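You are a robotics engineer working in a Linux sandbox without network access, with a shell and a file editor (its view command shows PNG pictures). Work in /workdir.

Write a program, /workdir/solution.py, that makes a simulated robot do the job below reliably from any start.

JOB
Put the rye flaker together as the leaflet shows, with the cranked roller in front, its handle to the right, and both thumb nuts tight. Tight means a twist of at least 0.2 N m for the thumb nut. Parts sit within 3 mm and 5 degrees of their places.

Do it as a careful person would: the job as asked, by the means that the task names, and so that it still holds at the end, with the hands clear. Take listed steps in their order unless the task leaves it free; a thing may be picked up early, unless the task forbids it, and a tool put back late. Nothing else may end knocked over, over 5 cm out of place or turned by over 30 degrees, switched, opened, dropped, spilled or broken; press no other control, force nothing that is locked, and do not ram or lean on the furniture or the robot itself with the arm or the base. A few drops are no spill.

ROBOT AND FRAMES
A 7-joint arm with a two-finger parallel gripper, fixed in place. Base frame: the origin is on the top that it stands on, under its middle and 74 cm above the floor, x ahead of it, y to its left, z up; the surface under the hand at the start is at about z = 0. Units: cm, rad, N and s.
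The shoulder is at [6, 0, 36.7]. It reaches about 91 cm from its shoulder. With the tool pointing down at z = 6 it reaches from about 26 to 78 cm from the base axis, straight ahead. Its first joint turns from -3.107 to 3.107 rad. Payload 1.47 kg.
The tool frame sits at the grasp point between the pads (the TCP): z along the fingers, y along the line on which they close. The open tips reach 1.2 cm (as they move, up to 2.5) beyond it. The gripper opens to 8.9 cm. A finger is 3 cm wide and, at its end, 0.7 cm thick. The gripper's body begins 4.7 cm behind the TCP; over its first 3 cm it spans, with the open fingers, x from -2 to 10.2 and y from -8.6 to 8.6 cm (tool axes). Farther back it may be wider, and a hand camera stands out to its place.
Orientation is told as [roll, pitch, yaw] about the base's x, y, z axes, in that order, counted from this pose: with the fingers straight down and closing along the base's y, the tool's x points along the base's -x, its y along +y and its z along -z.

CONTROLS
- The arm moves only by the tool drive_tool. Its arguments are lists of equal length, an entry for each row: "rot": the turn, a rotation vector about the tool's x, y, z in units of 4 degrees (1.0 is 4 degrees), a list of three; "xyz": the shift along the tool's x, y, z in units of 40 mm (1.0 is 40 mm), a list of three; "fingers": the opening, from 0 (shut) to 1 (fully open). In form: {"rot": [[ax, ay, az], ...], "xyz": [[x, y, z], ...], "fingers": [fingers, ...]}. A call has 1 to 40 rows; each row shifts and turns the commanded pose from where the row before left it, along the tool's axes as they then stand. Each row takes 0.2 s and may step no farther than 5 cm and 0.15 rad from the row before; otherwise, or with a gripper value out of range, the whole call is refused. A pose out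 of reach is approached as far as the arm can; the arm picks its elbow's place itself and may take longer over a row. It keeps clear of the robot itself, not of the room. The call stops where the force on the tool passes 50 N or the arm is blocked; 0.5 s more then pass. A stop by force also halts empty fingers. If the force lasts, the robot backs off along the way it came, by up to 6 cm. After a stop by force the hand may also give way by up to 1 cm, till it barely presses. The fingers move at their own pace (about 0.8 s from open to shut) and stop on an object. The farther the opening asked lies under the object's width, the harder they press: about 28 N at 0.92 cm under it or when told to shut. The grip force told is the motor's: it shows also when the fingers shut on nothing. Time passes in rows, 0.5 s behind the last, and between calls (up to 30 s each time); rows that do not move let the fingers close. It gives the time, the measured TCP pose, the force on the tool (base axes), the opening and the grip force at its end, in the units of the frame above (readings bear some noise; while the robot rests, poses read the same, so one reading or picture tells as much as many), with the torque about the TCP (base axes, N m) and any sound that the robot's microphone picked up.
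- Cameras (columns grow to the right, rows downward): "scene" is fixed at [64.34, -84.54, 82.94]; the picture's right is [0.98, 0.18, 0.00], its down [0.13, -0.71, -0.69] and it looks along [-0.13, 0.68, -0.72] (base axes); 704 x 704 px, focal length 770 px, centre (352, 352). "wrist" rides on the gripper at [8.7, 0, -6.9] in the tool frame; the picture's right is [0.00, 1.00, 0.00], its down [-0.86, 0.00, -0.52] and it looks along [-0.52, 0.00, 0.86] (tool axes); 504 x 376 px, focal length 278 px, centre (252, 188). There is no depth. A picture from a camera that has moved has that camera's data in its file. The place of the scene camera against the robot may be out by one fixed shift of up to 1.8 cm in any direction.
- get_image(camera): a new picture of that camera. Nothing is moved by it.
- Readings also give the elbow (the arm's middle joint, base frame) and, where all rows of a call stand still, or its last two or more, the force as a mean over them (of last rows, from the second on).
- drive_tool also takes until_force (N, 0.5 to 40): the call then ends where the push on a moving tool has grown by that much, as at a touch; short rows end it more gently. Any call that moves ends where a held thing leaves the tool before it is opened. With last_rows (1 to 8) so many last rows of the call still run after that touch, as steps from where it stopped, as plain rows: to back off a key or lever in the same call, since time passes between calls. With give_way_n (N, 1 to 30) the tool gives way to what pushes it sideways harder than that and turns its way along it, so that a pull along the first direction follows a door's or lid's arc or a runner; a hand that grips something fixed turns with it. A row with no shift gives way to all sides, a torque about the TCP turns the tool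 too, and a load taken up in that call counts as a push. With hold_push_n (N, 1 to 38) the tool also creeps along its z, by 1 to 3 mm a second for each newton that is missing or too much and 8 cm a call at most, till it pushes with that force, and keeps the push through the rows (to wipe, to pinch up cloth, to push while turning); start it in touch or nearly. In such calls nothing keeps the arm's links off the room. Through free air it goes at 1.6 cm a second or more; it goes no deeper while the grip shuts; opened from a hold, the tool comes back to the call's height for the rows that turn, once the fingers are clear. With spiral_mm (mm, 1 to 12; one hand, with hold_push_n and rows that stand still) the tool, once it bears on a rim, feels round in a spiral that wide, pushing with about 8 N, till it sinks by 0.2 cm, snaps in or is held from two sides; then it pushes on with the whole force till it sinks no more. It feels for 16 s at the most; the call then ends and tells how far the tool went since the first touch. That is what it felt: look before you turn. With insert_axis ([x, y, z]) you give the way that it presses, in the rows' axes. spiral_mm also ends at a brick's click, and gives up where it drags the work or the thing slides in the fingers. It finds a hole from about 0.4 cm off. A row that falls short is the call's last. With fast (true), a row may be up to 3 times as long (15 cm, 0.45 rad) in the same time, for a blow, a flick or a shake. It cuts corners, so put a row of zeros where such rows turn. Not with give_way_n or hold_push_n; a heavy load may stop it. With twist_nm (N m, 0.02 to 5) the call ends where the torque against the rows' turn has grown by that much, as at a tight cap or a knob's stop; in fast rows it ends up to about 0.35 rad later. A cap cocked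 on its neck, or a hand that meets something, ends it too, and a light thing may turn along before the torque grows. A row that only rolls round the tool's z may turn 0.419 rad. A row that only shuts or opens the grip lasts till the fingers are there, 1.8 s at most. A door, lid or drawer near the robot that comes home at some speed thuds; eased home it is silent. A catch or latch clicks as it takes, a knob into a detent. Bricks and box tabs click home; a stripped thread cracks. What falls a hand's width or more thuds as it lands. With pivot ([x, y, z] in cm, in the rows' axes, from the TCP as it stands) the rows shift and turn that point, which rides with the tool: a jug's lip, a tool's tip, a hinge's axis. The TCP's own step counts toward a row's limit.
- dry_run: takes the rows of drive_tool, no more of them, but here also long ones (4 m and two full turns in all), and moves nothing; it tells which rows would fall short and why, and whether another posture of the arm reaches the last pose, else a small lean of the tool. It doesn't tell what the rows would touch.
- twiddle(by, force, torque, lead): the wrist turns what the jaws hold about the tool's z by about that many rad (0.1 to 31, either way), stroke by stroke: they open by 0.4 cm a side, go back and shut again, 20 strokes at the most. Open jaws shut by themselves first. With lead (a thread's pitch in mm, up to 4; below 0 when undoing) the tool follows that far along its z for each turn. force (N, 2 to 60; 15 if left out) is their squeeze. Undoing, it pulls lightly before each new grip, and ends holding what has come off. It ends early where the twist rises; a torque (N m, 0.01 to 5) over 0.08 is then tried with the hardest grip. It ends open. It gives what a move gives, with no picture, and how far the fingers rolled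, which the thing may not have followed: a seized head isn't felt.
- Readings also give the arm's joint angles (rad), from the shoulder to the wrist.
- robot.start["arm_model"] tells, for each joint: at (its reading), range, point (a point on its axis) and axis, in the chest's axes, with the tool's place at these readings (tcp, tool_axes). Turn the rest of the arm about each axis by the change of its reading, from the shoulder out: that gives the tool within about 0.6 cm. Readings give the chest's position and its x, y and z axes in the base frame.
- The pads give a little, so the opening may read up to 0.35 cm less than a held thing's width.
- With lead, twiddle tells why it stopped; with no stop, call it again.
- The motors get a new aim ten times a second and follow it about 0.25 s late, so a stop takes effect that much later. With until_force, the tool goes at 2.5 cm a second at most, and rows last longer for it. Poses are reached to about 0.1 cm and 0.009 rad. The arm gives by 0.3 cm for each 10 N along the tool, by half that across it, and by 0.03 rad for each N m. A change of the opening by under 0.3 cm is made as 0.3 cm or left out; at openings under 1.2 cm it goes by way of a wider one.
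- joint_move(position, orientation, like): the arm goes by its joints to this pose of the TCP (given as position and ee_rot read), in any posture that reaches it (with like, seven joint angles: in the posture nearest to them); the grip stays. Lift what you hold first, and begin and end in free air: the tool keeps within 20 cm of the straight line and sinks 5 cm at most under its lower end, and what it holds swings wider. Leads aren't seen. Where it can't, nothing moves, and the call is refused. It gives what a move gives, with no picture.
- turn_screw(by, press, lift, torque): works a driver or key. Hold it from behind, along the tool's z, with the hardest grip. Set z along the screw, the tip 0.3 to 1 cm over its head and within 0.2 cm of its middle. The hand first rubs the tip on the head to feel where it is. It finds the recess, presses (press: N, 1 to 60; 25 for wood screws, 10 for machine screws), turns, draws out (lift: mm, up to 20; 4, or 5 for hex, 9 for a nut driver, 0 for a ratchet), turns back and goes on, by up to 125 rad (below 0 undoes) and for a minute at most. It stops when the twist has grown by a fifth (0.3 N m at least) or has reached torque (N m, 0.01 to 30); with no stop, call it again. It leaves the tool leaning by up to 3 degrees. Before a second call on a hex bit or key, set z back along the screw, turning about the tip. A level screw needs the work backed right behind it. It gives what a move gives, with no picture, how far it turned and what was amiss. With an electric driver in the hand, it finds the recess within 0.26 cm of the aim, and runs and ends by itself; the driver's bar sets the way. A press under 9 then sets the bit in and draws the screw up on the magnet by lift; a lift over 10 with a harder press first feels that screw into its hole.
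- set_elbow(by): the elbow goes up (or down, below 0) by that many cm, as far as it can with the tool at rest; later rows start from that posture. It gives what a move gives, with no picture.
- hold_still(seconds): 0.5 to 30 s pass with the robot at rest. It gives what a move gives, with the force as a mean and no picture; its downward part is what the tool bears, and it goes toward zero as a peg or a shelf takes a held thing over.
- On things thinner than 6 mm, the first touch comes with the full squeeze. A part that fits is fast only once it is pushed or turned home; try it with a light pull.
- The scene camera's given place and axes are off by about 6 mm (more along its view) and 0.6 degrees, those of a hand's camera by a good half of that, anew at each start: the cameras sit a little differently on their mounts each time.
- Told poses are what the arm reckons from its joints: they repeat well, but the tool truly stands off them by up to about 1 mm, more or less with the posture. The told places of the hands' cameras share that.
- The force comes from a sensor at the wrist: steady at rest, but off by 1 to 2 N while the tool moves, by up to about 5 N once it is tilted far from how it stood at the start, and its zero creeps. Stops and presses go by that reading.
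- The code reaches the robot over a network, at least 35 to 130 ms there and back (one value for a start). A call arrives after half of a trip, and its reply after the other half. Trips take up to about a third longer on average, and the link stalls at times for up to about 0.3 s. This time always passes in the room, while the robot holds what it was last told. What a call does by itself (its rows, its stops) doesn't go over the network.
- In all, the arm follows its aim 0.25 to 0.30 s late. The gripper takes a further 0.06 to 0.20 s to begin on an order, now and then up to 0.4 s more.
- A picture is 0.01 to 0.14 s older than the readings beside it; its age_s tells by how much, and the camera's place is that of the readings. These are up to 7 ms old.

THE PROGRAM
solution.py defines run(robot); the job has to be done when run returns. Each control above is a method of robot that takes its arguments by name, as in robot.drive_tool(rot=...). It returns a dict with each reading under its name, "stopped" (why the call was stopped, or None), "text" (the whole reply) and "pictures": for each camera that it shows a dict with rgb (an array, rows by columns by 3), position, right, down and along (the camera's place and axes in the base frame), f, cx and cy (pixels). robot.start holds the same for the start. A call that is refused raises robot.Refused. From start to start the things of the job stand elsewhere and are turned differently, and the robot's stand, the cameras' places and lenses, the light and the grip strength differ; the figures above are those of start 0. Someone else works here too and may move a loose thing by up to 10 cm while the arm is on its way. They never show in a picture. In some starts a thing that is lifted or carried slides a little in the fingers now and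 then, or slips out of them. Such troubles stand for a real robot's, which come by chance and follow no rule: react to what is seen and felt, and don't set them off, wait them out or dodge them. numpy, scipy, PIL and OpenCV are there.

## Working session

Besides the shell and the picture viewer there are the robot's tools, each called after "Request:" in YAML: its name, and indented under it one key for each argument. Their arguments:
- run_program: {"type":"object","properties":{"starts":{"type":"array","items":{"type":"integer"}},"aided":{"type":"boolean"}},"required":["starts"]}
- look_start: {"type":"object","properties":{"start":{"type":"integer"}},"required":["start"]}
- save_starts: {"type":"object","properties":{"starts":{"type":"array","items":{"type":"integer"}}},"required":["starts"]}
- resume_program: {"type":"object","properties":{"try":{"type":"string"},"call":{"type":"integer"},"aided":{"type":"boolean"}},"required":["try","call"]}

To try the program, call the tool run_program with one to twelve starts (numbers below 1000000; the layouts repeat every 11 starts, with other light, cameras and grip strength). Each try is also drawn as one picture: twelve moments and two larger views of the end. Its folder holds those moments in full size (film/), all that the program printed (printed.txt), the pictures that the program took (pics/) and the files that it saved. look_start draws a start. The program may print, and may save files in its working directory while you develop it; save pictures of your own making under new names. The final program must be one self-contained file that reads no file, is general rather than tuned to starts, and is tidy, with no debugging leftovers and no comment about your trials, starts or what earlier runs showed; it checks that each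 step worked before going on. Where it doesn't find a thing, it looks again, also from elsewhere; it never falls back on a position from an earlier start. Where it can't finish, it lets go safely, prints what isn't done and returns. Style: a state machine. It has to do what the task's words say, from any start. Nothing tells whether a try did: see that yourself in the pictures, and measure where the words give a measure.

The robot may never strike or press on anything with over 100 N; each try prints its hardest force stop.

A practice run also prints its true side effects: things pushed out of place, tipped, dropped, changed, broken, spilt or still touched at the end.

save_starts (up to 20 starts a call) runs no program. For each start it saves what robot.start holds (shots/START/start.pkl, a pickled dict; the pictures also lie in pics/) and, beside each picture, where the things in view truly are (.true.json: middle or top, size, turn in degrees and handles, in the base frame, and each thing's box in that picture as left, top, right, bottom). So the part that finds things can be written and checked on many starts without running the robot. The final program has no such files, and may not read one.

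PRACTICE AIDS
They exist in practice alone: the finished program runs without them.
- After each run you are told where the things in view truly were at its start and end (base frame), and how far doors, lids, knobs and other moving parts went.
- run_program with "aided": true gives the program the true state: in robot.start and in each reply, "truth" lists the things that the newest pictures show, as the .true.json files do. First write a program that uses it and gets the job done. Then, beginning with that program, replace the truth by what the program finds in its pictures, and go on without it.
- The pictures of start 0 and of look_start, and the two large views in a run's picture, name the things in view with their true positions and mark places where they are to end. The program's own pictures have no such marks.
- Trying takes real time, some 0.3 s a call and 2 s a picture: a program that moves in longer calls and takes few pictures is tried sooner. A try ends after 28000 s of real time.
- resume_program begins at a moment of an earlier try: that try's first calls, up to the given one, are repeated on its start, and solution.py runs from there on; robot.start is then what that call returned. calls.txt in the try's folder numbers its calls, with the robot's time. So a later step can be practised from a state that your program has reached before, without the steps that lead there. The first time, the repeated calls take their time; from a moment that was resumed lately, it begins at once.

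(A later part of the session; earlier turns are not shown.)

Request:
run_program:
  starts: [81,83,89,90,91,92,93,94,95,96,97,98]

```text
start 81: the program ran to its end; ended at 1034 s after 539 calls; force stops 0; side effects: none; picture: runs/047_start81/film.png
truly, at the start (base frame, cm): flaker frame middle [55.2, 2.5, 6.9], turned 49.0 degrees; enamel catcher middle [80.1, 26.3, 1.7], turned -92.0 degrees; bronze bearing middle [47.7, 30.2, 1.5], turned -154.0 degrees; black keeper middle [41.8, 25.4, 1.3], turned -161.0 degrees; green panel middle [68.9, 12.7, 3.3], turned -153.0 degrees; bronze bearing middle [58.4, 24.3, 1.5], turned 76.0 degrees; black keeper middle [73.6, 39.8, 1.3], turned -129.0 degrees; green panel middle [71.4, 7.8, 3.3], turned -153.0 degrees; cranked roller middle [39.2, -15.2, 5.4], turned -135.0 degrees; plain roller middle [46.7, -18.5, 7.8], turned -135.0 degrees; top plate middle [25.4, 10.9, 1.1], turned 124.0 degrees; copper hopper middle [20.7, -17.5, 3.6], turned -134.0 degrees; thumb nut middle [43.4, 12.1, 0.8], turned -109.0 degrees; thumb nut middle [40.4, 8.1, 0.8], turned 162.0 degrees; roller rest middle [44.0, -15.8, 4.0], turned -135.0 degrees; leaflet middle [71.1, -14.3, 13.3], turned -133.0 degrees
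truly, at the end (base frame, cm): flaker frame middle [55.2, 2.5, 6.9], turned 49.0 degrees; enamel catcher middle [54.4, 3.3, 3.1], turned 49.0 degrees; bronze bearing middle [56.5, 7.3, 7.5], turned 48.0 degrees; black keeper middle [56.5, 7.3, 10.3], turned -132.0 degrees; green panel middle [49.8, 7.3, 8.8], turned -131.0 degrees; cranked roller middle [57.2, 4.9, 6.1], turned 48.0 degrees; plain roller middle [52.0, 5.4, 8.5], turned 48.0 degrees; top plate middle [53.6, 4.1, 12.7], turned 48.0 degrees; copper hopper middle [53.6, 4.1, 16.0], turned -132.0 degrees; thumb nut middle [52.7, 10.8, 13.2], turned -89.0 degrees; panel holder middle [70.1, 10.2, 1.1], turned -153.0 degrees; leaflet middle [71.1, -14.3, 13.3], turned -133.0 degrees; roller rest middle [44.0, -15.7, 4.0], turned -136.0 degrees
trouble: the fingers met something before the catcher
the flaker is together

start 83: the program ran to its end; ended at 1004 s after 500 calls; force stops 0; side effects: none; picture: runs/047_start83/film.png
truly, at the start (base frame, cm): flaker frame middle [38.0, -32.8, 6.9], turned -175.0 degrees; enamel catcher middle [70.1, -37.6, 1.7], turned 58.0 degrees; bronze bearing middle [33.1, -16.2, 1.5], turned -1.0 degrees; black keeper middle [32.0, -7.0, 1.3], turned 139.0 degrees; green panel middle [52.5, -32.6, 3.3], turned 180.0 degrees; bronze bearing middle [72.4, -25.7, 1.5], turned -123.0 degrees; black keeper middle [33.2, -47.5, 1.3], turned 114.0 degrees; green panel middle [52.5, -38.1, 3.3], turned 180.0 degrees; cranked roller middle [10.2, -35.6, 5.4], turned -170.0 degrees; plain roller middle [14.5, -42.7, 7.8], turned -170.0 degrees; top plate middle [14.1, -19.4, 1.1], turned 33.0 degrees; copper hopper middle [-3.8, -35.6, 3.6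], turned -178.0 degrees; thumb nut middle [28.1, -19.0, 0.8], turned 79.0 degrees; thumb nut middle [24.8, -31.6, 0.8], turned -77.0 degrees; panel holder middle [52.5, -35.3, 1.1], turned 180.0 degrees; roller rest middle [13.8, -38.9, 4.0], turned -170.0 degrees
truly, at the end (base frame, cm): flaker frame middle [37.9, -32.8, 6.9], turned -175.0 degrees; enamel catcher middle [38.1, -34.0, 3.1], turned -174.0 degrees; bronze bearing middle [42.5, -34.7, 7.5], turned -174.0 degrees; green panel middle [37.7, -30.1, 8.8], turned 5.0 degrees; black keeper middle [42.5, -34.7, 10.3], turned -175.0 degrees; cranked roller middle [34.9, -33.4, 6.1], turned -174.0 degrees; plain roller middle [38.3, -37.1, 8.5], turned 6.0 degrees; top plate middle [38.2, -35.1, 12.7], turned -175.0 degrees; copper hopper middle [38.2, -35.1, 16.0], turned -175.0 degrees; thumb nut middle [42.2, -29.6, 13.2], turned 82.0 degrees; panel holder middle [52.4, -35.2, 1.1], turned -179.0 degrees; leaflet middle [38.7, -61.1, 13.3], turned -180.0 degrees; roller rest middle [13.8, -38.8, 4.0], turned -169.0 degrees
the flaker is together

start 89: the program ran to its end; ended at 1005 s after 498 calls; force stops 0; side effects: none; picture: runs/047_start89/film.png
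truly, at the start (base frame, cm): flaker frame middle [46.4, -15.0, 6.9], turned 87.0 degrees; enamel catcher middle [81.6, -23.9, 1.7], turned 49.0 degrees; bronze bearing middle [64.4, -5.8, 1.5], turned -8.0 degrees; black keeper middle [52.9, -37.6, 1.3], turned -85.0 degrees; green panel middle [59.4, -25.5, 3.3], turned -180.0 degrees; bronze bearing middle [74.1, -7.5, 1.5], turned 2.0 degrees; black keeper middle [49.6, -1.4, 1.3], turned 121.0 degrees; green panel middle [59.5, -31.0, 3.3], turned -180.0 degrees; cranked roller middle [19.8, -27.6, 5.4], turned 173.0 degrees; plain roller middle [21.8, -35.6, 7.8], turned 173.0 degrees; top plate middle [23.7, -5.8, 1.1], turned -55.0 degrees; copper hopper middle [1.8, -25.0, 3.6], turned -24.0 degrees; thumb nut middle [40.6, -31.0, 0.8], turned 97.0 degrees; thumb nut middle [31.0, -17.6, 0.8], turned -21.0 degrees
truly, at the end (base frame, cm): flaker frame middle [46.4, -15.0, 6.9], turned 87.0 degrees; enamel catcher middle [45.2, -14.9, 3.1], turned 87.0 degrees; black keeper middle [44.4, -10.5, 10.3], turned -93.0 degrees; green panel middle [49.1, -15.1, 8.8], turned 87.0 degrees; bronze bearing middle [44.4, -10.5, 7.5], turned -93.0 degrees; cranked roller middle [46.4, -11.9, 6.1], turned 87.0 degrees; plain roller middle [42.1, -14.8, 8.5], turned 87.0 degrees; top plate middle [44.2, -14.9, 12.7], turned -93.0 degrees; copper hopper middle [44.1, -14.9, 16.0], turned -93.0 degrees; thumb nut middle [49.0, -19.7, 13.2], turned 132.0 degrees; thumb nut middle [39.3, -10.1, 13.2], turned 71.0 degrees; panel holder middle [59.5, -28.2, 1.1], turned -179.0 degrees; roller rest middle [22.3, -31.8, 4.0], turned 173.0 degrees; leaflet middle [42.1, -51.2, 13.3], turned 180.0 degrees
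the flaker is together

start 90: the program ran to its end; ended at 1127 s after 557 calls; force stops 0; side effects: none; picture: runs/047_start90/film.png
truly, at the start (base frame, cm): flaker frame middle [57.7, -0.8, 6.9], turned 152.0 degrees; enamel catcher middle [45.9, 11.7, 1.7], turned 145.0 degrees; bronze bearing middle [34.3, 25.3, 1.5], turned 140.0 degrees; black keeper middle [57.1, 34.6, 1.3], turned -134.0 degrees; green panel middle [68.4, 13.8, 3.3], turned -133.0 degrees; bronze bearing middle [48.2, 26.9, 1.5], turned -97.0 degrees; black keeper middle [56.7, 47.6, 1.3], turned 97.0 degrees; green panel middle [72.4, 10.1, 3.3], turned -133.0 degrees; cranked roller middle [37.9, -17.0, 5.4], turned -116.0 degrees; plain roller middle [46.1, -17.7, 7.8], turned -116.0 degrees; top plate middle [23.5, -1.3, 1.1], turned -20.0 degrees; copper hopper middle [24.2, -29.2, 3.6], turned -66.0 degrees; thumb nut middle [31.8, 7.7, 0.8], turned -101.0 degrees; thumb nut middle [38.2, -3.6, 0.8], turned -164.0 degrees
truly, at the end (base frame, cm): flaker frame middle [57.7, -0.8, 6.9], turned 152.0 degrees; enamel catcher middle [57.1, -1.8, 3.1], turned 152.0 degrees; bronze bearing middle [52.8, -0.6, 7.5], turned 152.0 degrees; green panel middle [59.0, 1.7, 8.8], turned 152.0 degrees; cranked roller middle [55.0, 0.6, 6.1], turned 152.0 degrees; plain roller middle [55.7, -4.5, 8.5], turned 151.0 degrees; top plate middle [56.6, -2.8, 12.7], turned -29.0 degrees; copper hopper middle [56.7, -2.8, 16.0], turned -29.0 degrees; thumb nut middle [50.3, -5.1, 13.2], turned 32.0 degrees; thumb nut middle [63.0, -0.4, 13.2], turned -34.0 degrees; leaflet middle [68.8, -17.9, 13.3], turned -135.0 degrees; panel holder middle [70.4, 11.9, 1.1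], turned -132.0 degrees; roller rest middle [42.6, -15.9, 4.0], turned -116.0 degrees
trouble: the bearing has left the fingers
trouble: the bearing has left the fingers
trouble: no free way
the flaker is together

start 91: the program ran to its end; ended at 1022 s after 494 calls; force stops 0; side effects: none; picture: runs/047_start91/film.png
truly, at the start (base frame, cm): flaker frame middle [37.1, 32.2, 6.9], turned -106.0 degrees; enamel catcher middle [47.4, 64.5, 1.7], turned -14.0 degrees; bronze bearing middle [43.2, 17.4, 1.5], turned 72.0 degrees; black keeper middle [37.5, 71.9, 1.3], turned -21.0 degrees; green panel middle [24.4, 47.8, 3.3], turned -95.0 degrees; bronze bearing middle [18.6, 34.4, 1.5], turned 12.0 degrees; black keeper middle [18.8, 63.3, 1.3], turned 142.0 degrees; green panel middle [29.9, 47.2, 3.3], turned -95.0 degrees; cranked roller middle [37.9, 1.9, 5.4], turned -96.0 degrees; plain roller middle [45.8, 4.0, 7.8], turned -96.0 degrees; top plate middle [23.5, 4.8, 1.1], turned -16.0 degrees; copper hopper middle [25.0, -10.9, 3.6], turned -97.0 degrees; thumb nut middle [9.3, 31.0, 0.8], turned 142.0 degrees; thumb nut middle [28.2, 19.5, 0.8], turned 123.0 degrees; roller rest middle [42.0, 4.4, 4.0], turned -96.0 degrees; leaflet middle [60.9, 30.0, 13.3], turned -90.0 degrees
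truly, at the end (base frame, cm): flaker frame middle [37.1, 32.2, 6.9], turned -106.0 degrees; enamel catcher middle [38.3, 31.8, 3.1], turned -106.0 degrees; bronze bearing middle [40.5, 35.8, 7.5], turned -106.0 degrees; green panel middle [34.5, 32.9, 8.8], turned -106.0 degrees; black keeper middle [40.5, 35.8, 10.3], turned -106.0 degrees; cranked roller middle [36.5, 29.2, 6.1], turned -106.0 degrees; plain roller middle [41.3, 31.0, 8.5], turned -106.0 degrees; top plate middle [39.3, 31.5, 12.7], turned 74.0 degrees; copper hopper middle [39.3, 31.6, 16.0], turned 74.0 degrees; thumb nut middle [35.7, 37.3, 13.2], turned -11.0 degrees; leaflet middle [60.9, 30.0, 13.3], turned -90.0 degrees; panel holder middle [27.1, 47.5, 1.1], turned -95.0 degrees; roller rest middle [42.0, 4.4, 4.0], turned -96.0 degrees
the flaker is together

start 92: the program ran to its end; ended at 1060 s after 553 calls; force stops 0; side effects: none; picture: runs/047_start92/film.png
truly, at the start (base frame, cm): flaker frame middle [55.2, 2.5, 6.9], turned 49.0 degrees; enamel catcher middle [80.1, 26.3, 1.7], turned -92.0 degrees; bronze bearing middle [47.7, 30.2, 1.5], turned -154.0 degrees; black keeper middle [41.8, 25.4, 1.3], turned -161.0 degrees; green panel middle [68.9, 12.7, 3.3], turned -153.0 degrees; bronze bearing middle [58.4, 24.3, 1.5], turned 76.0 degrees; black keeper middle [73.6, 39.8, 1.3], turned -129.0 degrees; green panel middle [71.4, 7.8, 3.3], turned -153.0 degrees; cranked roller middle [39.2, -15.2, 5.4], turned -135.0 degrees; plain roller middle [46.7, -18.5, 7.8], turned -135.0 degrees; top plate middle [25.4, 10.9, 1.1], turned 124.0 degrees; copper hopper middle [20.7, -17.5, 3.6], turned -134.0 degrees; thumb nut middle [43.4,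 12.1, 0.8], turned -109.0 degrees; thumb nut middle [40.4, 8.1, 0.8], turned 162.0 degrees; roller rest middle [44.0, -15.8, 4.0], turned -135.0 degrees; leaflet middle [71.1, -14.3, 13.3], turned -133.0 degrees
truly, at the end (base frame, cm): flaker frame middle [55.2, 2.5, 6.9], turned 48.0 degrees; enamel catcher middle [54.4, 3.4, 3.1], turned 48.0 degrees; bronze bearing middle [56.5, 7.3, 7.5], turned 49.0 degrees; black keeper middle [56.4, 7.3, 10.3], turned -131.0 degrees; green panel middle [49.8, 7.4, 8.8], turned 48.0 degrees; cranked roller middle [57.1, 4.9, 6.1], turned 49.0 degrees; plain roller middle [52.1, 5.4, 8.5], turned -131.0 degrees; top plate middle [53.5, 4.1, 12.7], turned 49.0 degrees; copper hopper middle [53.6, 4.1, 16.0], turned -131.0 degrees; thumb nut middle [52.7, 10.8, 13.2], turned -160.0 degrees; panel holder middle [70.1, 10.3, 1.1], turned -153.0 degrees; leaflet middle [71.1, -14.3, 13.3], turned -133.0 degrees; roller rest middle [44.0, -15.7, 4.0], turned -135.0 degrees
trouble: the fingers met something before the catcher
the flaker is together

start 93: the program ran to its end; ended at 559 s after 307 calls; force stops 0; side effects: none; picture: runs/047_start93/film.png
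truly, at the start (base frame, cm): flaker frame middle [34.9, -40.6, 6.9], turned 97.0 degrees; enamel catcher middle [65.9, -51.8, 1.7], turned 65.0 degrees; bronze bearing middle [66.7, -22.0, 1.5], turned -123.0 degrees; black keeper middle [59.9, -27.8, 1.3], turned 90.0 degrees; green panel middle [52.7, -35.9, 3.3], turned -179.0 degrees; bronze bearing middle [72.9, -31.6, 1.5], turned -6.0 degrees; black keeper middle [42.4, -9.3, 1.3], turned 65.0 degrees; green panel middle [52.9, -41.4, 3.3], turned -179.0 degrees; cranked roller middle [10.5, -37.2, 5.4], turned 179.0 degrees; plain roller middle [13.4, -44.9, 7.8], turned 179.0 degrees; top plate middle [9.7, -23.8, 1.1], turned -105.0 degrees; copper hopper middle [0.0, -46.0, 3.6], turned -81.0 degrees; thumb nut middle [29.6, -26.9, 0.8], turned -2.0 degrees; thumb nut middle [34.5, -28.7, 0.8], turned 173.0 degrees; roller rest middle [13.4, -41.0, 4.0], turned 179.0 degrees; leaflet middle [34.4, -60.2, 13.3], turned -178.0 degrees
truly, at the end (base frame, cm): flaker frame middle [34.9, -40.6, 6.9], turned 97.0 degrees; enamel catcher middle [65.9, -51.8, 1.7], turned 65.0 degrees; bronze bearing middle [66.7, -22.0, 1.5], turned -123.0 degrees; black keeper middle [59.9, -27.8, 1.3], turned 90.0 degrees; green panel middle [52.7, -35.9, 3.3], turned -179.0 degrees; bronze bearing middle [72.9, -31.6, 1.5], turned -6.0 degrees; black keeper middle [42.4, -9.3, 1.3], turned 65.0 degrees; green panel middle [52.9, -41.4, 3.3], turned -179.0 degrees; cranked roller middle [10.5, -37.2, 5.4], turned 179.0 degrees; plain roller middle [13.4, -44.9, 7.8], turned 179.0 degrees; top plate middle [9.7, -23.8, 1.1], turned -105.0 degrees; copper hopper middle [0.0, -46.0, 3.6], turned -81.0 degrees; thumb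 nut middle [29.6, -26.9, 0.8], turned -2.0 degrees; thumb nut middle [34.5, -28.7, 0.8], turned 173.0 degrees; panel holder middle [52.8, -38.6, 1.1], turned -179.0 degrees; leaflet middle [34.4, -60.2, 13.3], turned -178.0 degrees
trouble: the frame does not look as it should
trouble: the frame was not found
trouble: the frame was not found
trouble: the frame was not found
trouble: the frame does not look as it should
trouble: the frame was not found
trouble: the frame was not found
not done: catcher, bearing, bearing, cranked roller, plain roller, keeper, keeper, panel, panel, plate, nut, nut, hopper

start 94: the program ran to its end; ended at 1085 s after 515 calls; force stops 0; side effects: none; picture: runs/047_start94/film.png
truly, at the start (base frame, cm): flaker frame middle [38.0, -32.8, 6.9], turned -175.0 degrees; enamel catcher middle [70.1, -37.6, 1.7], turned 58.0 degrees; bronze bearing middle [33.1, -16.2, 1.5], turned -1.0 degrees; black keeper middle [32.0, -7.0, 1.3], turned 139.0 degrees; green panel middle [52.5, -32.6, 3.3], turned 180.0 degrees; bronze bearing middle [72.4, -25.7, 1.5], turned -123.0 degrees; black keeper middle [33.2, -47.5, 1.3], turned 114.0 degrees; green panel middle [52.5, -38.1, 3.3], turned 180.0 degrees; cranked roller middle [10.2, -35.6, 5.4], turned -170.0 degrees; plain roller middle [14.5, -42.7, 7.8], turned -170.0 degrees; top plate middle [14.1, -19.4, 1.1], turned 33.0 degrees; copper hopper middle [-3.8, -35.6, 3.6], turned -178.0 degrees; thumb nut middle [28.1, -19.0, 0.8], turned 79.0 degrees; thumb nut middle [24.8, -31.6, 0.8], turned -77.0 degrees; panel holder middle [52.5, -35.3, 1.1], turned 180.0 degrees; leaflet middle [38.7, -61.1, 13.3], turned -180.0 degrees
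truly, at the end (base frame, cm): flaker frame middle [38.0, -32.8, 6.9], turned -175.0 degrees; enamel catcher middle [38.0, -34.0, 3.1], turned -175.0 degrees; bronze bearing middle [42.6, -34.7, 7.5], turned -175.0 degrees; green panel middle [37.7, -30.1, 8.8], turned -175.0 degrees; black keeper middle [42.6, -34.7, 10.3], turned -175.0 degrees; cranked roller middle [35.0, -33.3, 6.1], turned -175.0 degrees; plain roller middle [38.4, -37.2, 8.5], turned -175.0 degrees; top plate middle [38.2, -35.1, 12.7], turned -175.0 degrees; copper hopper middle [38.2, -35.1, 16.0], turned 5.0 degrees; thumb nut middle [42.2, -29.6, 13.2], turned 83.0 degrees; panel holder middle [52.5, -35.3, 1.1], turned 180.0 degrees; leaflet middle [38.7, -61.1, 13.3], turned -180.0 degrees; roller rest middle [13.8, -38.7, 4.0], turned -170.0 degrees
trouble: the keeper does not sit in its seat
trouble: the nut is not where it was
the flaker is together

start 95: the program ran to its end; ended at 1455 s after 764 calls; force stops 0; side effects: none; picture: runs/047_start95/film.png
truly, at the start (base frame, cm): flaker frame middle [54.6, -29.5, 6.9], turned 178.0 degrees; enamel catcher middle [76.0, -28.8, 1.7], turned 100.0 degrees; bronze bearing middle [38.6, -35.7, 1.5], turned -168.0 degrees; black keeper middle [46.7, -44.8, 1.3], turned -65.0 degrees; green panel middle [70.9, -36.3, 3.3], turned 176.0 degrees; bronze bearing middle [67.4, -16.8, 1.5], turned -99.0 degrees; black keeper middle [76.4, -10.6, 1.3], turned -117.0 degrees; green panel middle [70.6, -41.8, 3.3], turned 176.0 degrees; cranked roller middle [23.6, -37.5, 5.4], turned -180.0 degrees; plain roller middle [26.7, -45.2, 7.8], turned -180.0 degrees; top plate middle [25.6, -25.7, 1.1], turned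 -74.0 degrees; copper hopper middle [5.7, -41.8, 3.6], turned -66.0 degrees; thumb nut middle [45.8, -15.9, 0.8], turned 180.0 degrees; thumb nut middle [44.4, -30.4, 0.8], turned -50.0 degrees
truly, at the end (base frame, cm): flaker frame middle [54.6, -29.5, 6.9], turned 178.0 degrees; enamel catcher middle [54.6, -30.7, 3.1], turned 178.0 degrees; black keeper middle [59.0, -31.9, 10.3], turned -2.0 degrees; green panel middle [54.7, -26.7, 8.8], turned 178.0 degrees; bronze bearing middle [59.0, -31.9, 7.5], turned -2.0 degrees; cranked roller middle [51.6, -29.6, 6.1], turned 178.0 degrees; plain roller middle [54.6, -33.8, 8.5], turned -2.0 degrees; top plate middle [54.6, -31.7, 12.7], turned -1.0 degrees; copper hopper middle [54.6, -31.7, 16.0], turned -2.0 degrees; thumb nut middle [59.2, -26.8, 13.2], turned 112.0 degrees; panel holder middle [70.7, -39.0, 1.1], turned 176.0 degrees; leaflet middle [50.3, -59.5, 13.3], turned 179.0 degrees; roller rest middle [26.6, -41.2, 4.0], turned -179.0 degrees
trouble: the catcher has left the fingers
trouble: the keeper has left the fingers
trouble: the keeper has left the fingers
trouble: the nut has left the fingers
trouble: the nut has left the fingers
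the flaker is together

start 96: the program ran to its end; ended at 1019 s after 501 calls; force stops 0; side effects: none; picture: runs/047_start96/film.png
truly, at the start (base frame, cm): flaker frame middle [42.3, -33.3, 6.9], turned -165.0 degrees; enamel catcher middle [75.0, -45.5, 1.7], turned 161.0 degrees; bronze bearing middle [50.7, -12.0, 1.5], turned -128.0 degrees; black keeper middle [67.0, -30.2, 1.3], turned 125.0 degrees; green panel middle [60.4, -37.7, 3.3], turned -169.0 degrees; bronze bearing middle [61.6, -22.8, 1.5], turned -59.0 degrees; black keeper middle [56.0, -1.6, 1.3], turned 78.0 degrees; green panel middle [61.4, -43.1, 3.3], turned -169.0 degrees; cranked roller middle [15.2, -36.7, 5.4], turned -164.0 degrees; plain roller middle [20.2, -43.3, 7.8], turned -164.0 degrees; top plate middle [16.4, -17.3, 1.1], turned -108.0 degrees; copper hopper middle [-2.3, -36.4, 3.6], turned -50.0 degrees; thumb nut middle [24.5, -28.5, 0.8], turned 173.0 degrees; thumb nut middle [30.0, -37.9, 0.8], turned -158.0 degrees; roller rest middle [19.1, -39.5, 4.0], turned -164.0 degrees; leaflet middle [37.6, -59.3, 13.3], turned 178.0 degrees
truly, at the end (base frame, cm): flaker frame middle [42.2, -33.3, 6.9], turned -165.0 degrees; enamel catcher middle [42.6, -34.5, 3.1], turned -165.0 degrees; bronze bearing middle [47.1, -34.4, 7.5], turned 15.0 degrees; black keeper middle [47.1, -34.4, 10.3], turned -165.0 degrees; cranked roller middle [39.4, -34.4, 6.1], turned -165.0 degrees; plain roller middle [43.3, -37.5, 8.5], turned -165.0 degrees; top plate middle [42.8, -35.5, 12.7], turned 15.0 degrees; copper hopper middle [42.8, -35.6, 16.0], turned 15.0 degrees; thumb nut middle [45.9, -29.4, 13.2], turned -9.0 degrees; leaflet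 middle [37.6, -59.3, 13.3], turned 178.0 degrees; panel holder middle [60.9, -40.4, 1.1], turned -169.0 degrees; roller rest middle [19.1, -39.5, 4.0], turned -164.0 degrees
the flaker is together

start 97: the program ran to its end; ended at 1003 s after 487 calls; force stops 0; side effects: none; picture: runs/047_start97/film.png
truly, at the start (base frame, cm): flaker frame middle [37.6, -21.7, 6.9], turned -51.0 degrees; enamel catcher middle [38.2, 18.5, 1.7], turned -133.0 degrees; bronze bearing middle [29.1, -7.9, 1.5], turned 27.0 degrees; black keeper middle [22.3, 10.6, 1.3], turned 50.0 degrees; green panel middle [48.0, 4.9, 3.3], turned -22.0 degrees; bronze bearing middle [51.6, 22.8, 1.5], turned 13.0 degrees; black keeper middle [41.9, -4.5, 1.3], turned -155.0 degrees; green panel middle [50.1, 10.0, 3.3], turned -22.0 degrees; cranked roller middle [73.1, -21.3, 5.4], turned -57.0 degrees; plain roller middle [77.9, -14.6, 7.8], turned -57.0 degrees; top plate middle [56.5, -43.1, 1.1], turned 132.0 degrees; copper hopper middle [73.1, -47.3, 3.6], turned -15.0 degrees; thumb nut middle [61.7, -33.6, 0.8], turned 161.0 degrees; thumb nut middle [50.0, -26.7, 0.8], turned -28.0 degrees; panel holder middle [49.0, 7.5, 1.1], turned -22.0 degrees; leaflet middle [82.8, 1.9, 13.3], turned -46.0 degrees
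truly, at the end (base frame, cm): flaker frame middle [37.5, -21.7, 6.9], turned -51.0 degrees; enamel catcher middle [38.5, -20.9, 3.1], turned -51.0 degrees; bronze bearing middle [42.1, -23.7, 7.5], turned -51.0 degrees; black keeper middle [42.1, -23.7, 10.3], turned -51.0 degrees; cranked roller middle [39.6, -23.9, 6.1], turned -51.0 degrees; plain roller middle [40.8, -19.0, 8.5], turned -51.0 degrees; top plate middle [39.3, -20.2, 12.7], turned -51.0 degrees; copper hopper middle [39.3, -20.2, 16.0], turned 129.0 degrees; thumb nut middle [46.1, -20.5, 13.2], turned 67.0 degrees; thumb nut middle [32.5, -20.0, 13.2], turned -74.0 degrees; panel holder middle [49.0, 7.5, 1.1], turned -22.0 degrees; roller rest middle [74.5, -16.8, 4.0], turned -58.0 degrees
the flaker is together

start 98: the program ran to its end; ended at 1075 s after 555 calls; force stops 0; side effects: none; picture: runs/047_start98/film.png
truly, at the start (base frame, cm): flaker frame middle [44.6, 5.8, 6.9], turned -118.0 degrees; enamel catcher middle [77.0, 31.1, 1.7], turned 106.0 degrees; bronze bearing middle [65.3, 32.1, 1.5], turned 138.0 degrees; black keeper middle [53.6, 28.5, 1.3], turned -59.0 degrees; green panel middle [55.0, 18.9, 3.3], turned -133.0 degrees; bronze bearing middle [45.6, 30.4, 1.5], turned 84.0 degrees; black keeper middle [37.9, 41.9, 1.3], turned -6.0 degrees; green panel middle [59.1, 15.1, 3.3], turned -133.0 degrees; cranked roller middle [20.0, -6.4, 5.4], turned -158.0 degrees; plain roller middle [25.6, -12.4, 7.8], turned -158.0 degrees; top plate middle [32.2, 24.2, 1.1], turned 171.0 degrees; copper hopper middle [12.6, -28.3, 3.6], turned 121.0 degrees; thumb nut middle [26.9, 10.3, 0.8], turned -169.0 degrees; thumb nut middle [34.1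, -2.8, 0.8], turned -95.0 degrees; leaflet middle [60.7, -11.2, 13.3], turned -135.0 degrees; roller rest middle [24.2, -8.8, 4.0], turned -158.0 degrees
truly, at the end (base frame, cm): flaker frame middle [44.6, 5.8, 6.9], turned -118.0 degrees; enamel catcher middle [45.7, 5.3, 3.1], turned -118.0 degrees; green panel middle [42.2, 7.2, 8.8], turned 62.0 degrees; bronze bearing middle [48.7, 8.7, 7.5], turned -119.0 degrees; black keeper middle [48.7, 8.6, 10.3], turned -118.0 degrees; cranked roller middle [43.4, 3.1, 6.1], turned -118.0 degrees; plain roller middle [48.4, 3.8, 8.5], turned 62.0 degrees; top plate middle [46.6, 4.8, 12.7], turned -118.0 degrees; copper hopper middle [46.6, 4.7, 16.0], turned -118.0 degrees; thumb nut middle [44.2, 11.1, 13.2], turned 156.0 degrees; leaflet middle [60.7, -11.2, 13.3], turned -135.0 degrees; panel holder middle [57.1, 17.0, 1.1], turned -133.0 degrees; roller rest middle [24.2, -8.8, 4.0], turned -158.0 degrees
trouble: the bearing has left the fingers
the flaker is together
```

```bash
cd /workdir; ls; ls runs | tail -20; cat runs/047_start93/log.txt | head -60; wc -l src/*.py
```

```text
build.py
pics
runs
shots
solution.py
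src
start0
w
046_start81
046_start82
046_start83
046_start84
046_start85
046_start86
046_start87
046_start88
047_start81
047_start83
047_start89
047_start90
047_start91
047_start92
047_start93
047_start94
047_start95
047_start96
047_start97
047_start98
== rise None None
1 drive 2  t 1.1 [ 23.38 -36.31  36.04] F [ 0.  -0.1 -0.2] w 8.88 0.0 q   
2 drive 1  t 2.0 [ 23.05 -35.96  36.  ] F [0.3 0.  0.2] w 8.88 0.1 q   
3 joint 0  t 5.0 [ 22.95 -36.04  35.94] F [ 0.2 -0.1  0.1] w 8.88 0.1 q [-1.2 -0.3  0.1  2.2  0.   1.2 -0. ]  
4 set_e 0 {'by': 20.0} t 6.0 [ 22.95 -36.04  35.94] F [ 0.1  0.2 -0.1] w 8.88 0.0 q [-1.2 -0.3  0.1  2.2  0.   1.2 -0. ]  {'out of reach, approached as far as the arm can': 'row 1'}
== survey None None
5 drive 1  t 6.8 [ 22.95 -36.04  35.94] F [0.3 0.2 0. ] w 8.88 0.0 q   
    SWEEP True dq 0.00 real [-1.24 -0.26  0.09  2.21  0.03  1.19 -0.  ] planned [-1.24 -0.26  0.09  2.21  0.03  1.19 -0.  ] end [-1.4  -0.31  0.    2.29 -0.    1.11  0.  ]
6 joint 0  t 8.0 [ 12.62 -38.84  35.32] F [0.2 0.  0. ] w 8.88 0.2 q [-1.3 -0.3 -0.1  2.3 -0.   1.1  0. ]  
7 picture 0
8 drive 1  t 9.0 [ 12.67 -38.82  35.33] F [ 0.  -0.1  0. ] w 8.88 0.1 q   
    SWEEP True dq 0.00 real [-1.34 -0.31 -0.05  2.29 -0.02  1.11  0.01] planned [-1.34 -0.31 -0.05  2.29 -0.02  1.11  0.01] end [-2.1  -0.31  0.    2.29 -0.    1.11  0.  ]
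9 joint 0  t 10.8 [-13.93 -34.04  35.33] F [0.3 0.  0.1] w 8.88 0.1 q [-2.  -0.3 -0.1  2.3 -0.   1.1  0. ]  
10 picture 1
11 drive 1  t 11.8 [-13.94 -34.03  35.33] F [0.1 0.2 0. ] w 8.88 0.1 q   
    SWEEP True dq 0.00 real [-2.03 -0.3  -0.06  2.29 -0.02  1.11  0.01] planned [-2.03 -0.3  -0.06  2.29 -0.02  1.11  0.01] end [-2.52 -0.58 -0.    2.49  0.05  1.22 -1.34]
12 joint 0  t 14.2 [-18.82 -18.84  35.34] F [ 0.1 -0.1  0.1] w 8.88 0.1 q [-2.4 -0.6 -0.1  2.5  0.   1.2 -1.3]  
13 picture 2
14 drive 1  t 15.2 [-18.82 -18.88  35.35] F [ 0.3 -0.1  0.1] w 8.88 0.0 q   
    SWEEP True dq 0.00 real [-2.43 -0.58 -0.08  2.49  0.01  1.22 -1.3 ] planned [-2.43 -0.58 -0.08  2.49  0.01  1.22 -1.3 ] end [-1.96 -0.11  0.    2.4  -0.    0.2   0.  ]
15 joint 0  t 17.6 [-14.45 -49.78  34.51] F [ 0.1 -0.5  0.2] w 8.88 0.1 q [-1.9 -0.1 -0.   2.4 -0.   0.2  0. ]  
16 picture 3
17 drive 1  t 18.6 [-14.44 -49.76  34.5 ] F [ 0.1 -0.1  0.1] w 8.88 0.2 q   
    SWEEP True dq 0.00 real [-1.92 -0.11 -0.04  2.4  -0.01  0.19  0.01] planned [-1.92 -0.11 -0.04  2.4  -0.01  0.19  0.01] end [-1.54  0.15 -0.    1.92 -0.    0.62  0.  ]
18 joint 0  t 20.9 [  7.73 -60.86  36.28] F [ 0.2 -0.1 -0.1] w 8.88 0.0 q [-1.5  0.2 -0.   1.9  0.   0.6 -0. ]  
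19 picture 4
20 drive 1  t 22.7 [  7.89 -60.86  36.27] F [0.1 0.  0. ] w 8.88 0.0 q   
    SWEEP True dq 0.00 real [-1.49  0.15 -0.05  1.92  0.02  0.62 -0.01] planned [-1.49  0.15 -0.05  1.92  0.02  0.62 -0.01] end [-1.12  0.15 -0.    1.92 -0.    0.62  0.  ]
21 joint 0  t 24.0 [ 32.64 -54.78  36.21] F [ 0.8 -0.1  0.1] w 8.88 0.1 q [-1.1  0.2 -0.   1.9  0.   0.6  0. ]  
22 picture 5
23 drive 1  t 25.0 [ 32.6  -54.81  36.2 ] F [ 0.3  0.  -0.1] w 8.88 0.0 q   
    SWEEP True dq 0.00 real [-1.09  0.15 -0.03  1.92  0.01  0.62 -0.  ] planned [-1.09  0.15 -0.03  1.92  0.01  0.62 -0.  ] end [-0.7   0.15 -0.    1.92 -0.    0.62  0.  ]
24 joint 0  t 26.3 [ 52.72 -39.03  36.21] F [ 0.7 -0.2 -0.1] w 8.88 0.2 q [-0.7  0.1  0.   1.9 -0.   0.6  0. ]  
25 picture 6
26 drive 1  t 27.3 [ 52.58 -39.25  36.22] F [ 0.7 -0.4 -0.2] w 8.88 0.1 q   
    SWEEP True dq 0.00 real [-0.72  0.15  0.03  1.93 -0.01  0.61  0.01] planned [-0.72  0.15  0.03  1.93 -0.01  0.61  0.01] end [-0.28  0.15 -0.    1.92 -0.    0.62  0.  ]
27 joint 0  t 29.5 [ 64.48 -17.04  36.21] F [ 0.4 -0.3 -0.2] w 8.88 0.1 q [-0.3  0.2  0.   1.9 -0.   0.6 -0. ]  
28 picture 7
29 drive 1  t 31.3 [ 64.52 -16.86  36.21] F [ 0.3 -0.4  0.1] w 8.88 0.0 q   
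    SWEEP True dq 0.00 real [-0.3   0.15  0.02  1.93 -0.01  0.61  0.  ] planned [-0.3   0.15  0.02  1.93 -0.01  0.61  0.  ] end [-0.27  0.18  0.09  1.91  0.75  0.89 -1.57]
30 joint 0  t 34.0 [64.13 -0.61 34.52] F [ 0.1 -0.2 -0.3] w 8.88 0.0 q [-0.3  0.2  0.2  1.9  0.7  0.9 -1.6]  
31 picture 8
32 drive 1  t 35.1 [64.14 -0.64 34.52] F [ 0.2 -0.3 -0.2] w 8.88 0.0 q   
    SWEEP True dq 0.00 real [-0.34  0.18  0.17  1.92  0.74  0.89 -1.56] planned [-0.34  0.18  0.17  1.92  0.74  0.89 -1.56] end [-0.17 -0.38  0.01  2.35 -0.03  1.13  0.64]
33 joint 0  t 38.5 [42.52 -6.74 35.34] F [ 0.4  0.5 -0.2] w 8.88 0.1 q [-0.2 -0.4  0.   2.4 -0.   1.1  0.6]  
34 picture 9
35 drive 1  t 39.5 [42.53 -6.73 35.33] F [ 0.3  0.4 -0.3] w 8.88 0.0 q   
    SWEEP True dq 0.00 real [-0.18 -0.38  0.02  2.35 -0.02  1.13  0.64] planned [-0.18 -0.38  0.02  2.35 -0.02  1.13  0.64] end [-0.7  -0.31  0.    2.29 -0.    1.11  0.  ]
36 joint 0  t 41.3 [ 36.17 -25.45  35.38] F [0.1 0.2 0.2] w 8.88 0.0 q [-0.7 -0.3 -0.   2.3 -0.   1.1  0. ]  
37 picture 10
    fit leaflet score 0.59 d [ 0.3  -1.56  0.  ] r [ 0.    0.   -6.28]
    fit leaflet score 0.58 d [-0.   -0.02  0.  ] r [ 0.    0.   -0.11]
    fit leaflet score 0.59 d [ 1.62 -1.4   0.  ] r [0.   0.   5.75]
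    fit leaflet score 0.58 d [-0.   -0.02  0.  ] r [ 0.    0.   -0.11]
    fit leaflet score 0.19 d [-1.74 -2.23 -0.  ] r [ 0.    0.   -4.42]
    fit leaflet score 0.22 d [ 0.24 -0.13  0.  ] r [ 0.   -0.   -0.92]
    fit leaflet score 0.17 d [ 3.01 -1.53 -0.  ] r [ 0.   -0.   12.84]
    fit leaflet score 0.19 d [0.59 0.24 0.  ] r [ 0.   -0.    1.22]
    fit leaflet score 0.08 d [ 0.62 -1.42 -0.  ] r [-0.   -0.   -3.22]
    fit leaflet score 0.10 d [ 0.69 -0.7  -0.  ] r [-0.   -0.   -2.16]
    21 src/a_head.py
   196 src/b_geom.py
   281 src/c_parts.py
   497 src/d_vision.py
   213 src/e_arm.py
   133 src/f_world.py
   475 src/g_plan.py
   184 src/h_hand.py
   217 src/i_eyes.py
   343 src/j_job.py
  2560 total
```

```bash
cd /workdir; cat src/j_job.py
```

```text
# ---------------------------------------------------------------- the job

MOST_TRIES = 40  # plans and troubles in one step


class Job:
    """The state machine. Each state is a method that returns the next state; a Trouble leads to `recover`."""

    def __init__(self, robot):
        self.robot, self.hand = robot, Hand(robot)
        self.arm, self.world, self.planner = self.hand.arm, self.hand.world, self.hand.planner
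        self.eyes = Eyes(self.hand)
        self.step = self.thing = self.grip = self.path = None
        self.parking = False  # the thing in hand is only to be set down elsewhere
        self.fallen = set()  # the kinds of which a part may have fallen
        self.tries = collections.Counter()

    def run(self):
        state = self.rise
        while state:
            try:
                state = state()
            except Exception as trouble:  # whatever it is, the part in hand must not be left hanging
                print("trouble:", trouble)
                state = None if state == self.give_up else self.recover

    @property
    def frame(self):
        return self.world.one("frame")

    def seat(self, height=0.0):
        """The pose of the part that far over its seat."""
        return shifted(self.frame.T @ self.path[-1], height * UP)

    # ------------------------------------------------------------ getting to know the table

    def rise(self):
        """See where the table is, and bring the hand over it."""
        self.world.add_table(View(self.robot.start["pictures"]["scene"]))
        self.hand.climb()
        return self.survey

    def survey(self):
        """Look over the table for the leaflet and the frame."""
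        eyes, world = self.eyes, self.world
        self.tries[None] += 4
        eyes.scan()
        if eyes.views and not world.one("leaflet"):
            eyes.spot_leaflet()
        if not world.one("leaflet"):
            raise Trouble("the leaflet was not found")
        world.unknown = 11.0
        T, score = eyes.search("frame", world.cells(), [np.eye(4)], eyes.views)
        if score < DOUBTFUL:
            raise Trouble("the frame was not found")
        world.things.append(Thing("frame", T))
        return self.calibrate

    def calibrate(self):
        """See the frame from all sides; that tells how the camera sits on the hand."""
        eyes, frame, leaflet, views = self.eyes, self.frame, self.world.one("leaflet"), []
        for turn in (-2.4, -0.8, 0.8, 2.4):
            views += self.hand.look_at(frame.at + 7 * UP, 22.0, turns=(turn, 0.8 * turn, 1.15 * turn), pitches=(0, 0.2))
        eyes.views += views
        if len(views) < 3 or not eyes.calibrate(frame, views):
            self.world.forget(frame)
            raise Trouble("the frame does not look as it should")
        leaflet.T = eyes.fit_leaflet([leaflet.T])[0]
        return self.find

    def find(self):
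        """Look for the missing parts: where one was lost, then all over the table, then lying in any way."""
        eyes, world, lost = self.eyes, self.world, self.hand.lost
        world.unknown, self.hand.lost = 11.0, None
        if lost is not None:
            eyes.look_round(lost, 36.0, (0, -1.6, 1.6))
        eyes.spot_parts(world.cells() if lost is None else world.cells(lost, 25.0), self.fallen)
        for scan in range(3):
            if world.missing():
                eyes.scan()
                eyes.spot_parts(world.cells(), self.fallen | set(world.missing() if scan else ()))
        world.unknown, eyes.views = 8.5, []
        if world.missing():
            print("not found:", ", ".join(world.missing()))
        return self.choose

    # ------------------------------------------------------------ taking a part

    def choose(self):
        """Take up the leaflet's next step."""
        self.step = next((step for step in STEPS if step not in self.world.seated), None)
        if self.step is None:
            return self.inspect
        return self.plan if self.world.loose(self.step.kind) else self.give_up

    def plan(self):
        """Choose a part and a grip; a part may first have to go to a better place."""
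        self.tries[self.step] += 1
        if self.hand.lost is not None:
            return self.find
        if self.tries[self.step] > MOST_TRIES:
            return self.give_up
        self.thing = self.world.loose(self.step.kind)[0]
        if self.thing.kind == "catcher" and self.thing.carrier:
            return self.push
        for bend in (BENT, STRETCHED):
            self.arm.joints.low[3] = bend
            if move := self.planner.move_for(self.step):
                self.thing, self.grip, self.parking = move
                return self.reach
        return self.drag

    def drag(self):
        """Draw a part that can't be gripped where it lies into the open, under the shut fingers."""
        arm, hand = self.arm, self.hand
        thing = self.thing = max(self.world.loose(self.step.kind), key=lambda part: part.fallen)
        way = None if thing.carrier else self.planner.dragging(thing)
        if way is None:
            print(f"no way to bring the {thing.kind} to its seat")
            return self.give_up
        tool, by = way
        self.tries[self.step] += 3
        self.fallen.add(thing.kind)
        arm.grip(0.0)
        hand.travel(backed(tool, APPROACH))
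        if not hand.feel(backed(tool, 1.5), 5.0, 2.5) and hand.feel(backed(tool, -0.5), 4.0, 1.0):
            hand.line(shifted(arm.aim, -0.25 * UP))
            hand.feel(shifted(arm.aim, by), 20.0, 2.5)
        hand.lose(thing, arm.tool[:3, 3])
        hand.line(backed(arm.aim, APPROACH), speed=10.0)
        return self.plan

    def reach(self):
        """Go over the part and look at it once more: it or a neighbour may have been moved."""
        thing, grip, before = self.thing, self.grip, self.thing.T
        self.arm.grip(grip.opening)
        self.hand.travel(backed(grip.tool(before), APPROACH))
        view = self.hand.look()
        if not self.eyes.measure(thing, view):
            self.hand.lose(thing if thing.carrier in (None, self.frame) else thing.carrier, thing.middle)
            raise Trouble(f"the {thing.kind} is not where it was")
        far, angle = gap(before, thing.T)
        if self.eyes.notice_changes(view, [thing, thing.carrier]) or far > 1.5 or angle > 0.3:
            return self.plan
        return self.take if np.isfinite(self.planner.pick_cost(thing, thing.T, grip)) else self.plan

    def take(self):
        """Come down round the part, grip it and lift it clear."""
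        hand, thing = self.hand, self.thing
        tool = self.grip.tool(thing.T)
        hand.line(backed(tool, 5.5))
        if hand.feel(backed(tool, 4.0), 5.0, 2.5) or not self.eyes.still_there(thing, hand.look()):
            raise Trouble(f"the {thing.kind} is no longer before the fingers")
        if hand.feel(tool, 5.0, 2.5) and gap(self.arm.tool, tool)[0] > 0.2:
            raise Trouble(f"the fingers met something on the way to the {thing.kind}")
        guided = thing.carrier is self.frame
        hand.close_on(thing, self.grip)
        if not guided:
            hand.line(shifted(tool, LIFT * UP), speed=8.0)
        elif hand.feel(shifted(tool, (self.step.entry + 0.6) * UP), 10.0, 2.5):
            return self.screw if thing.kind == "nut" else self.insert
        return self.park if self.parking else self.carry

    def park(self):
        """Set the part down on a free place, or in its rest or holder."""
        hand, thing, grip = self.hand, self.thing, self.grip
        seating = self.planner.seating(thing, self.step) if thing.kind == self.step.kind else ()
        parking = functools.partial(self.planner.parking, thing, thing.T, grip)
        place, grip.place = parking(seating) or grip.place or parking(()), None
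        if place is None:
            raise Trouble(f"no place to set the {thing.kind} down")
        T, carrier = place
        hand.travel(grip.tool(shifted(T, 5 * UP)))
        hand.unloaded = self.arm.rest()
        view = hand.look()
        with contextlib.suppress(Trouble):  # a part that hangs askew is set down all the same
            hand.follow_slide(view)
        if carrier:
            slot = inverse(carrier.T) @ T
            self.eyes.measure(carrier, view)
            T = carrier.T @ slot
        hand.bring(shifted(T, (MOST_SLIDE + 0.5) * UP), speed=8.0, settle=1)
        hand.lead(T, 0.5 if carrier else MOST_SLIDE)
        hand.let_go(T @ inverse(roll_of(thing.kind, T)) if carrier else T, carrier)  # a crank swings down
        if grip.topples:
            self.fallen.add(thing.kind)
            hand.lose(thing, thing.middle)
        return self.plan

    # ------------------------------------------------------------ seating it

    def carry(self):
        """Bring the part over its seat."""
        planner, thing = self.planner, self.thing
        self.path = planner.way_in(thing, planner.ways_in(thing, self.step), self.grip)[1]
        if self.path is None:
            return self.park
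        self.hand.travel(self.grip.tool(self.frame.T @ self.path[0]))
        return self.align

    def align(self):
        """Measure the part and the frame in one picture, from high up and again just over the guides."""
        hand = self.hand
        hand.unloaded = self.arm.rest()
        for height in (1.1, 0.7):
            view = hand.look()
            slid = hand.follow_slide(view)
            if not self.eyes.measure_frame(view):
                if not self.eyes.measure(self.frame, view):
                    raise Trouble("the frame is not where it was")
                return self.back_out
            if slid and self.planner.way_in(self.thing, [(0, self.path)], self.grip)[1] is None:
                return self.back_out
            hand.bring(shifted(self.frame.T @ self.path[1], (self.step.entry + height) * UP), speed=8.0, settle=2)
        return {"catcher": self.slide, "nut": self.screw}.get(self.step.kind, self.insert)

    def insert(self):
        self.hand.lead(self.seat(), min(1.3, self.step.entry - 0.5))
        self.hand.let_go(self.seat(), self.frame)
        return self.check

    def slide(self):
        """Lower the catcher before its rails and slide it in as far as the hand can go."""
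        hand, start = self.hand, self.frame.T @ self.path[1]
        hand.lead(shifted(start, -0.1 * UP), 0.6)
        hand.line(shifted(self.arm.aim, 0.15 * UP))
        hand.lead(self.seat(), 0.3, self.frame.T[:3, 1], beyond=0.0)
        hand.let_go(self.seat(-0.1), self.frame)
        return self.push

    def push(self):
        """See that the catcher stands where it was left, and push it home."""
        hand, catcher, to_frame = self.hand, self.thing, inverse(self.frame.T)
        out = placed(to_frame, catcher.at)[1]
        way = self.planner.shove(out, [catcher], 0.2)
        if way is None:
            raise Trouble("no room to push the catcher")
        opening, (above, start, end, away) = way
        self.arm.grip(opening)
        hand.travel(above)
        self.eyes.in_seat(catcher, self.step, [hand.look()])
        if catcher not in self.world.things:
            raise Trouble("the catcher is not between its rails")
        if abs(placed(to_frame, catcher.at)[1] - out) > 0.35:
            return self.plan
        if hand.feel(start, 5.0, 2.5):
            raise Trouble("the fingers met something before the catcher")
        self.tries["push"] += 1
        hand.feel(end, min(3.0 + 2 * self.tries["push"], 20.0), 2.0)
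        short = (to_frame @ (end - self.arm.tool))[1, 3] - OVER_PUSH
        hand.line(away, speed=10.0, settle=1)
        catcher.T = self.frame.T @ shifted(pose(self.step.seat), (0, -short, 0))
        return self.plan if short > 0.35 and self.tries["push"] < 4 else self.check

    def screw(self):
        """Put the nut on its stud, run it down, and turn it till it has borne the tight twist twice in a row."""
        hand, arm, tight = self.hand, self.arm, []
        hand.lead(self.seat(THREAD_START), 0.55)
        for _ in range(2):
            if hand.left_to(self.seat(), -UP) > 0.15:
                arm.run_down()
        arm.grip(self.grip.loose + 0.3)
        while tight[-2:] != [True, True] and len(tight) < 12:
            tight.append(arm.stroke(self.seat(0.45 + tip_reach(self.grip.width))[:3, 3], self.grip.loose + 0.3))
        hand.gripped = 0.0
        hand.let_go(self.seat(), self.frame)
        if not all(tight[-2:]):
            raise Trouble("the nut does not come tight")
        return self.check

    def check(self):
        """See that the part sits in its seat."""
        view = self.hand.look()
        self.eyes.measure_frame(view)
        if not self.eyes.in_seat(self.thing, self.step, [view]):
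            raise Trouble(f"the {self.thing.kind} does not sit in its seat")
        self.world.seated[self.step] = self.thing
        return self.choose

    # ------------------------------------------------------------ troubles and the end

    def recover(self):
        """Get clear of whatever went wrong, and go on from what is known now."""
        arm, hand = self.arm, self.hand
        self.tries[self.step] += 2
        if self.tries[self.step] > MOST_TRIES:
            return self.give_up
        if self.step is None:
            return self.find if self.frame else self.rise
        self.planner.snags.append(arm.aim)
        if hand.load:
            return self.back_out
        if self.thing not in self.world.things and self.thing.carrier in (None, self.frame):
            self.fallen.add(self.thing.kind)
        arm.grip(max(arm.opening, arm.width, self.grip.loose))
        if arm.aim[2, 3] < STUD_TOP + 4:
            arm.feel(backed(arm.aim, APPROACH), 10.0)
        if sum(gap(arm.aim, T)[0] < 1 for T in self.planner.snags) > 2:
            hand.climb()
        return self.plan

    def back_out(self):
        """Draw the held part out of its guides; try again once, and after that grip it anew."""
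        arm, frame = self.arm, self.frame
        self.tries[self.step] += 1
        rise = STUD_TOP + 1.5 - self.planner.lowest(arm.aim, arm.width, self.hand.load)
        if np.linalg.norm((arm.aim[:3, 3] - frame.at)[:2]) > 18:
            rise = LIFT
        self.hand.feel(shifted(arm.aim, max(rise, 0.5) * UP), 20.0, 2.5)
        return self.park if self.parking or self.tries[self.step] % 6 < 3 else self.carry

    def inspect(self):
        """Look at the whole flaker from two sides, with the hand well clear."""
        eyes, world = self.eyes, self.world
        eyes.look_round(self.frame.at + 10 * UP, 30.0, (-1.2, 1.2))
        views, eyes.views = eyes.views, []
        for step, thing in list(world.seated.items()):
            shown = sum(len(visible_edges(thing.shape, thing.T, view, world.shapes([thing]))[0]) for view in views)
            if shown > 100 and not eyes.in_seat(thing, step, views):
                del world.seated[step]
                return self.choose
        print("the flaker is together")
        return None

    def give_up(self):
        """Set down what is held, go clear and tell what is left."""
        arm, hand = self.arm, self.hand
        try:
            if hand.load:
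                self.park()
        except (Trouble, self.robot.Refused):
            if hand.load:
                arm.feel(shifted(arm.aim, -arm.aim[2, 3] * UP), 4.0)
                arm.grip(self.grip.loose)
        arm.feel(shifted(arm.aim, APPROACH * UP), 10.0)
        print("not done:", ", ".join(step.kind for step in STEPS if step not in self.world.seated))
        return None


def run(robot):
    Job(robot).run()
```

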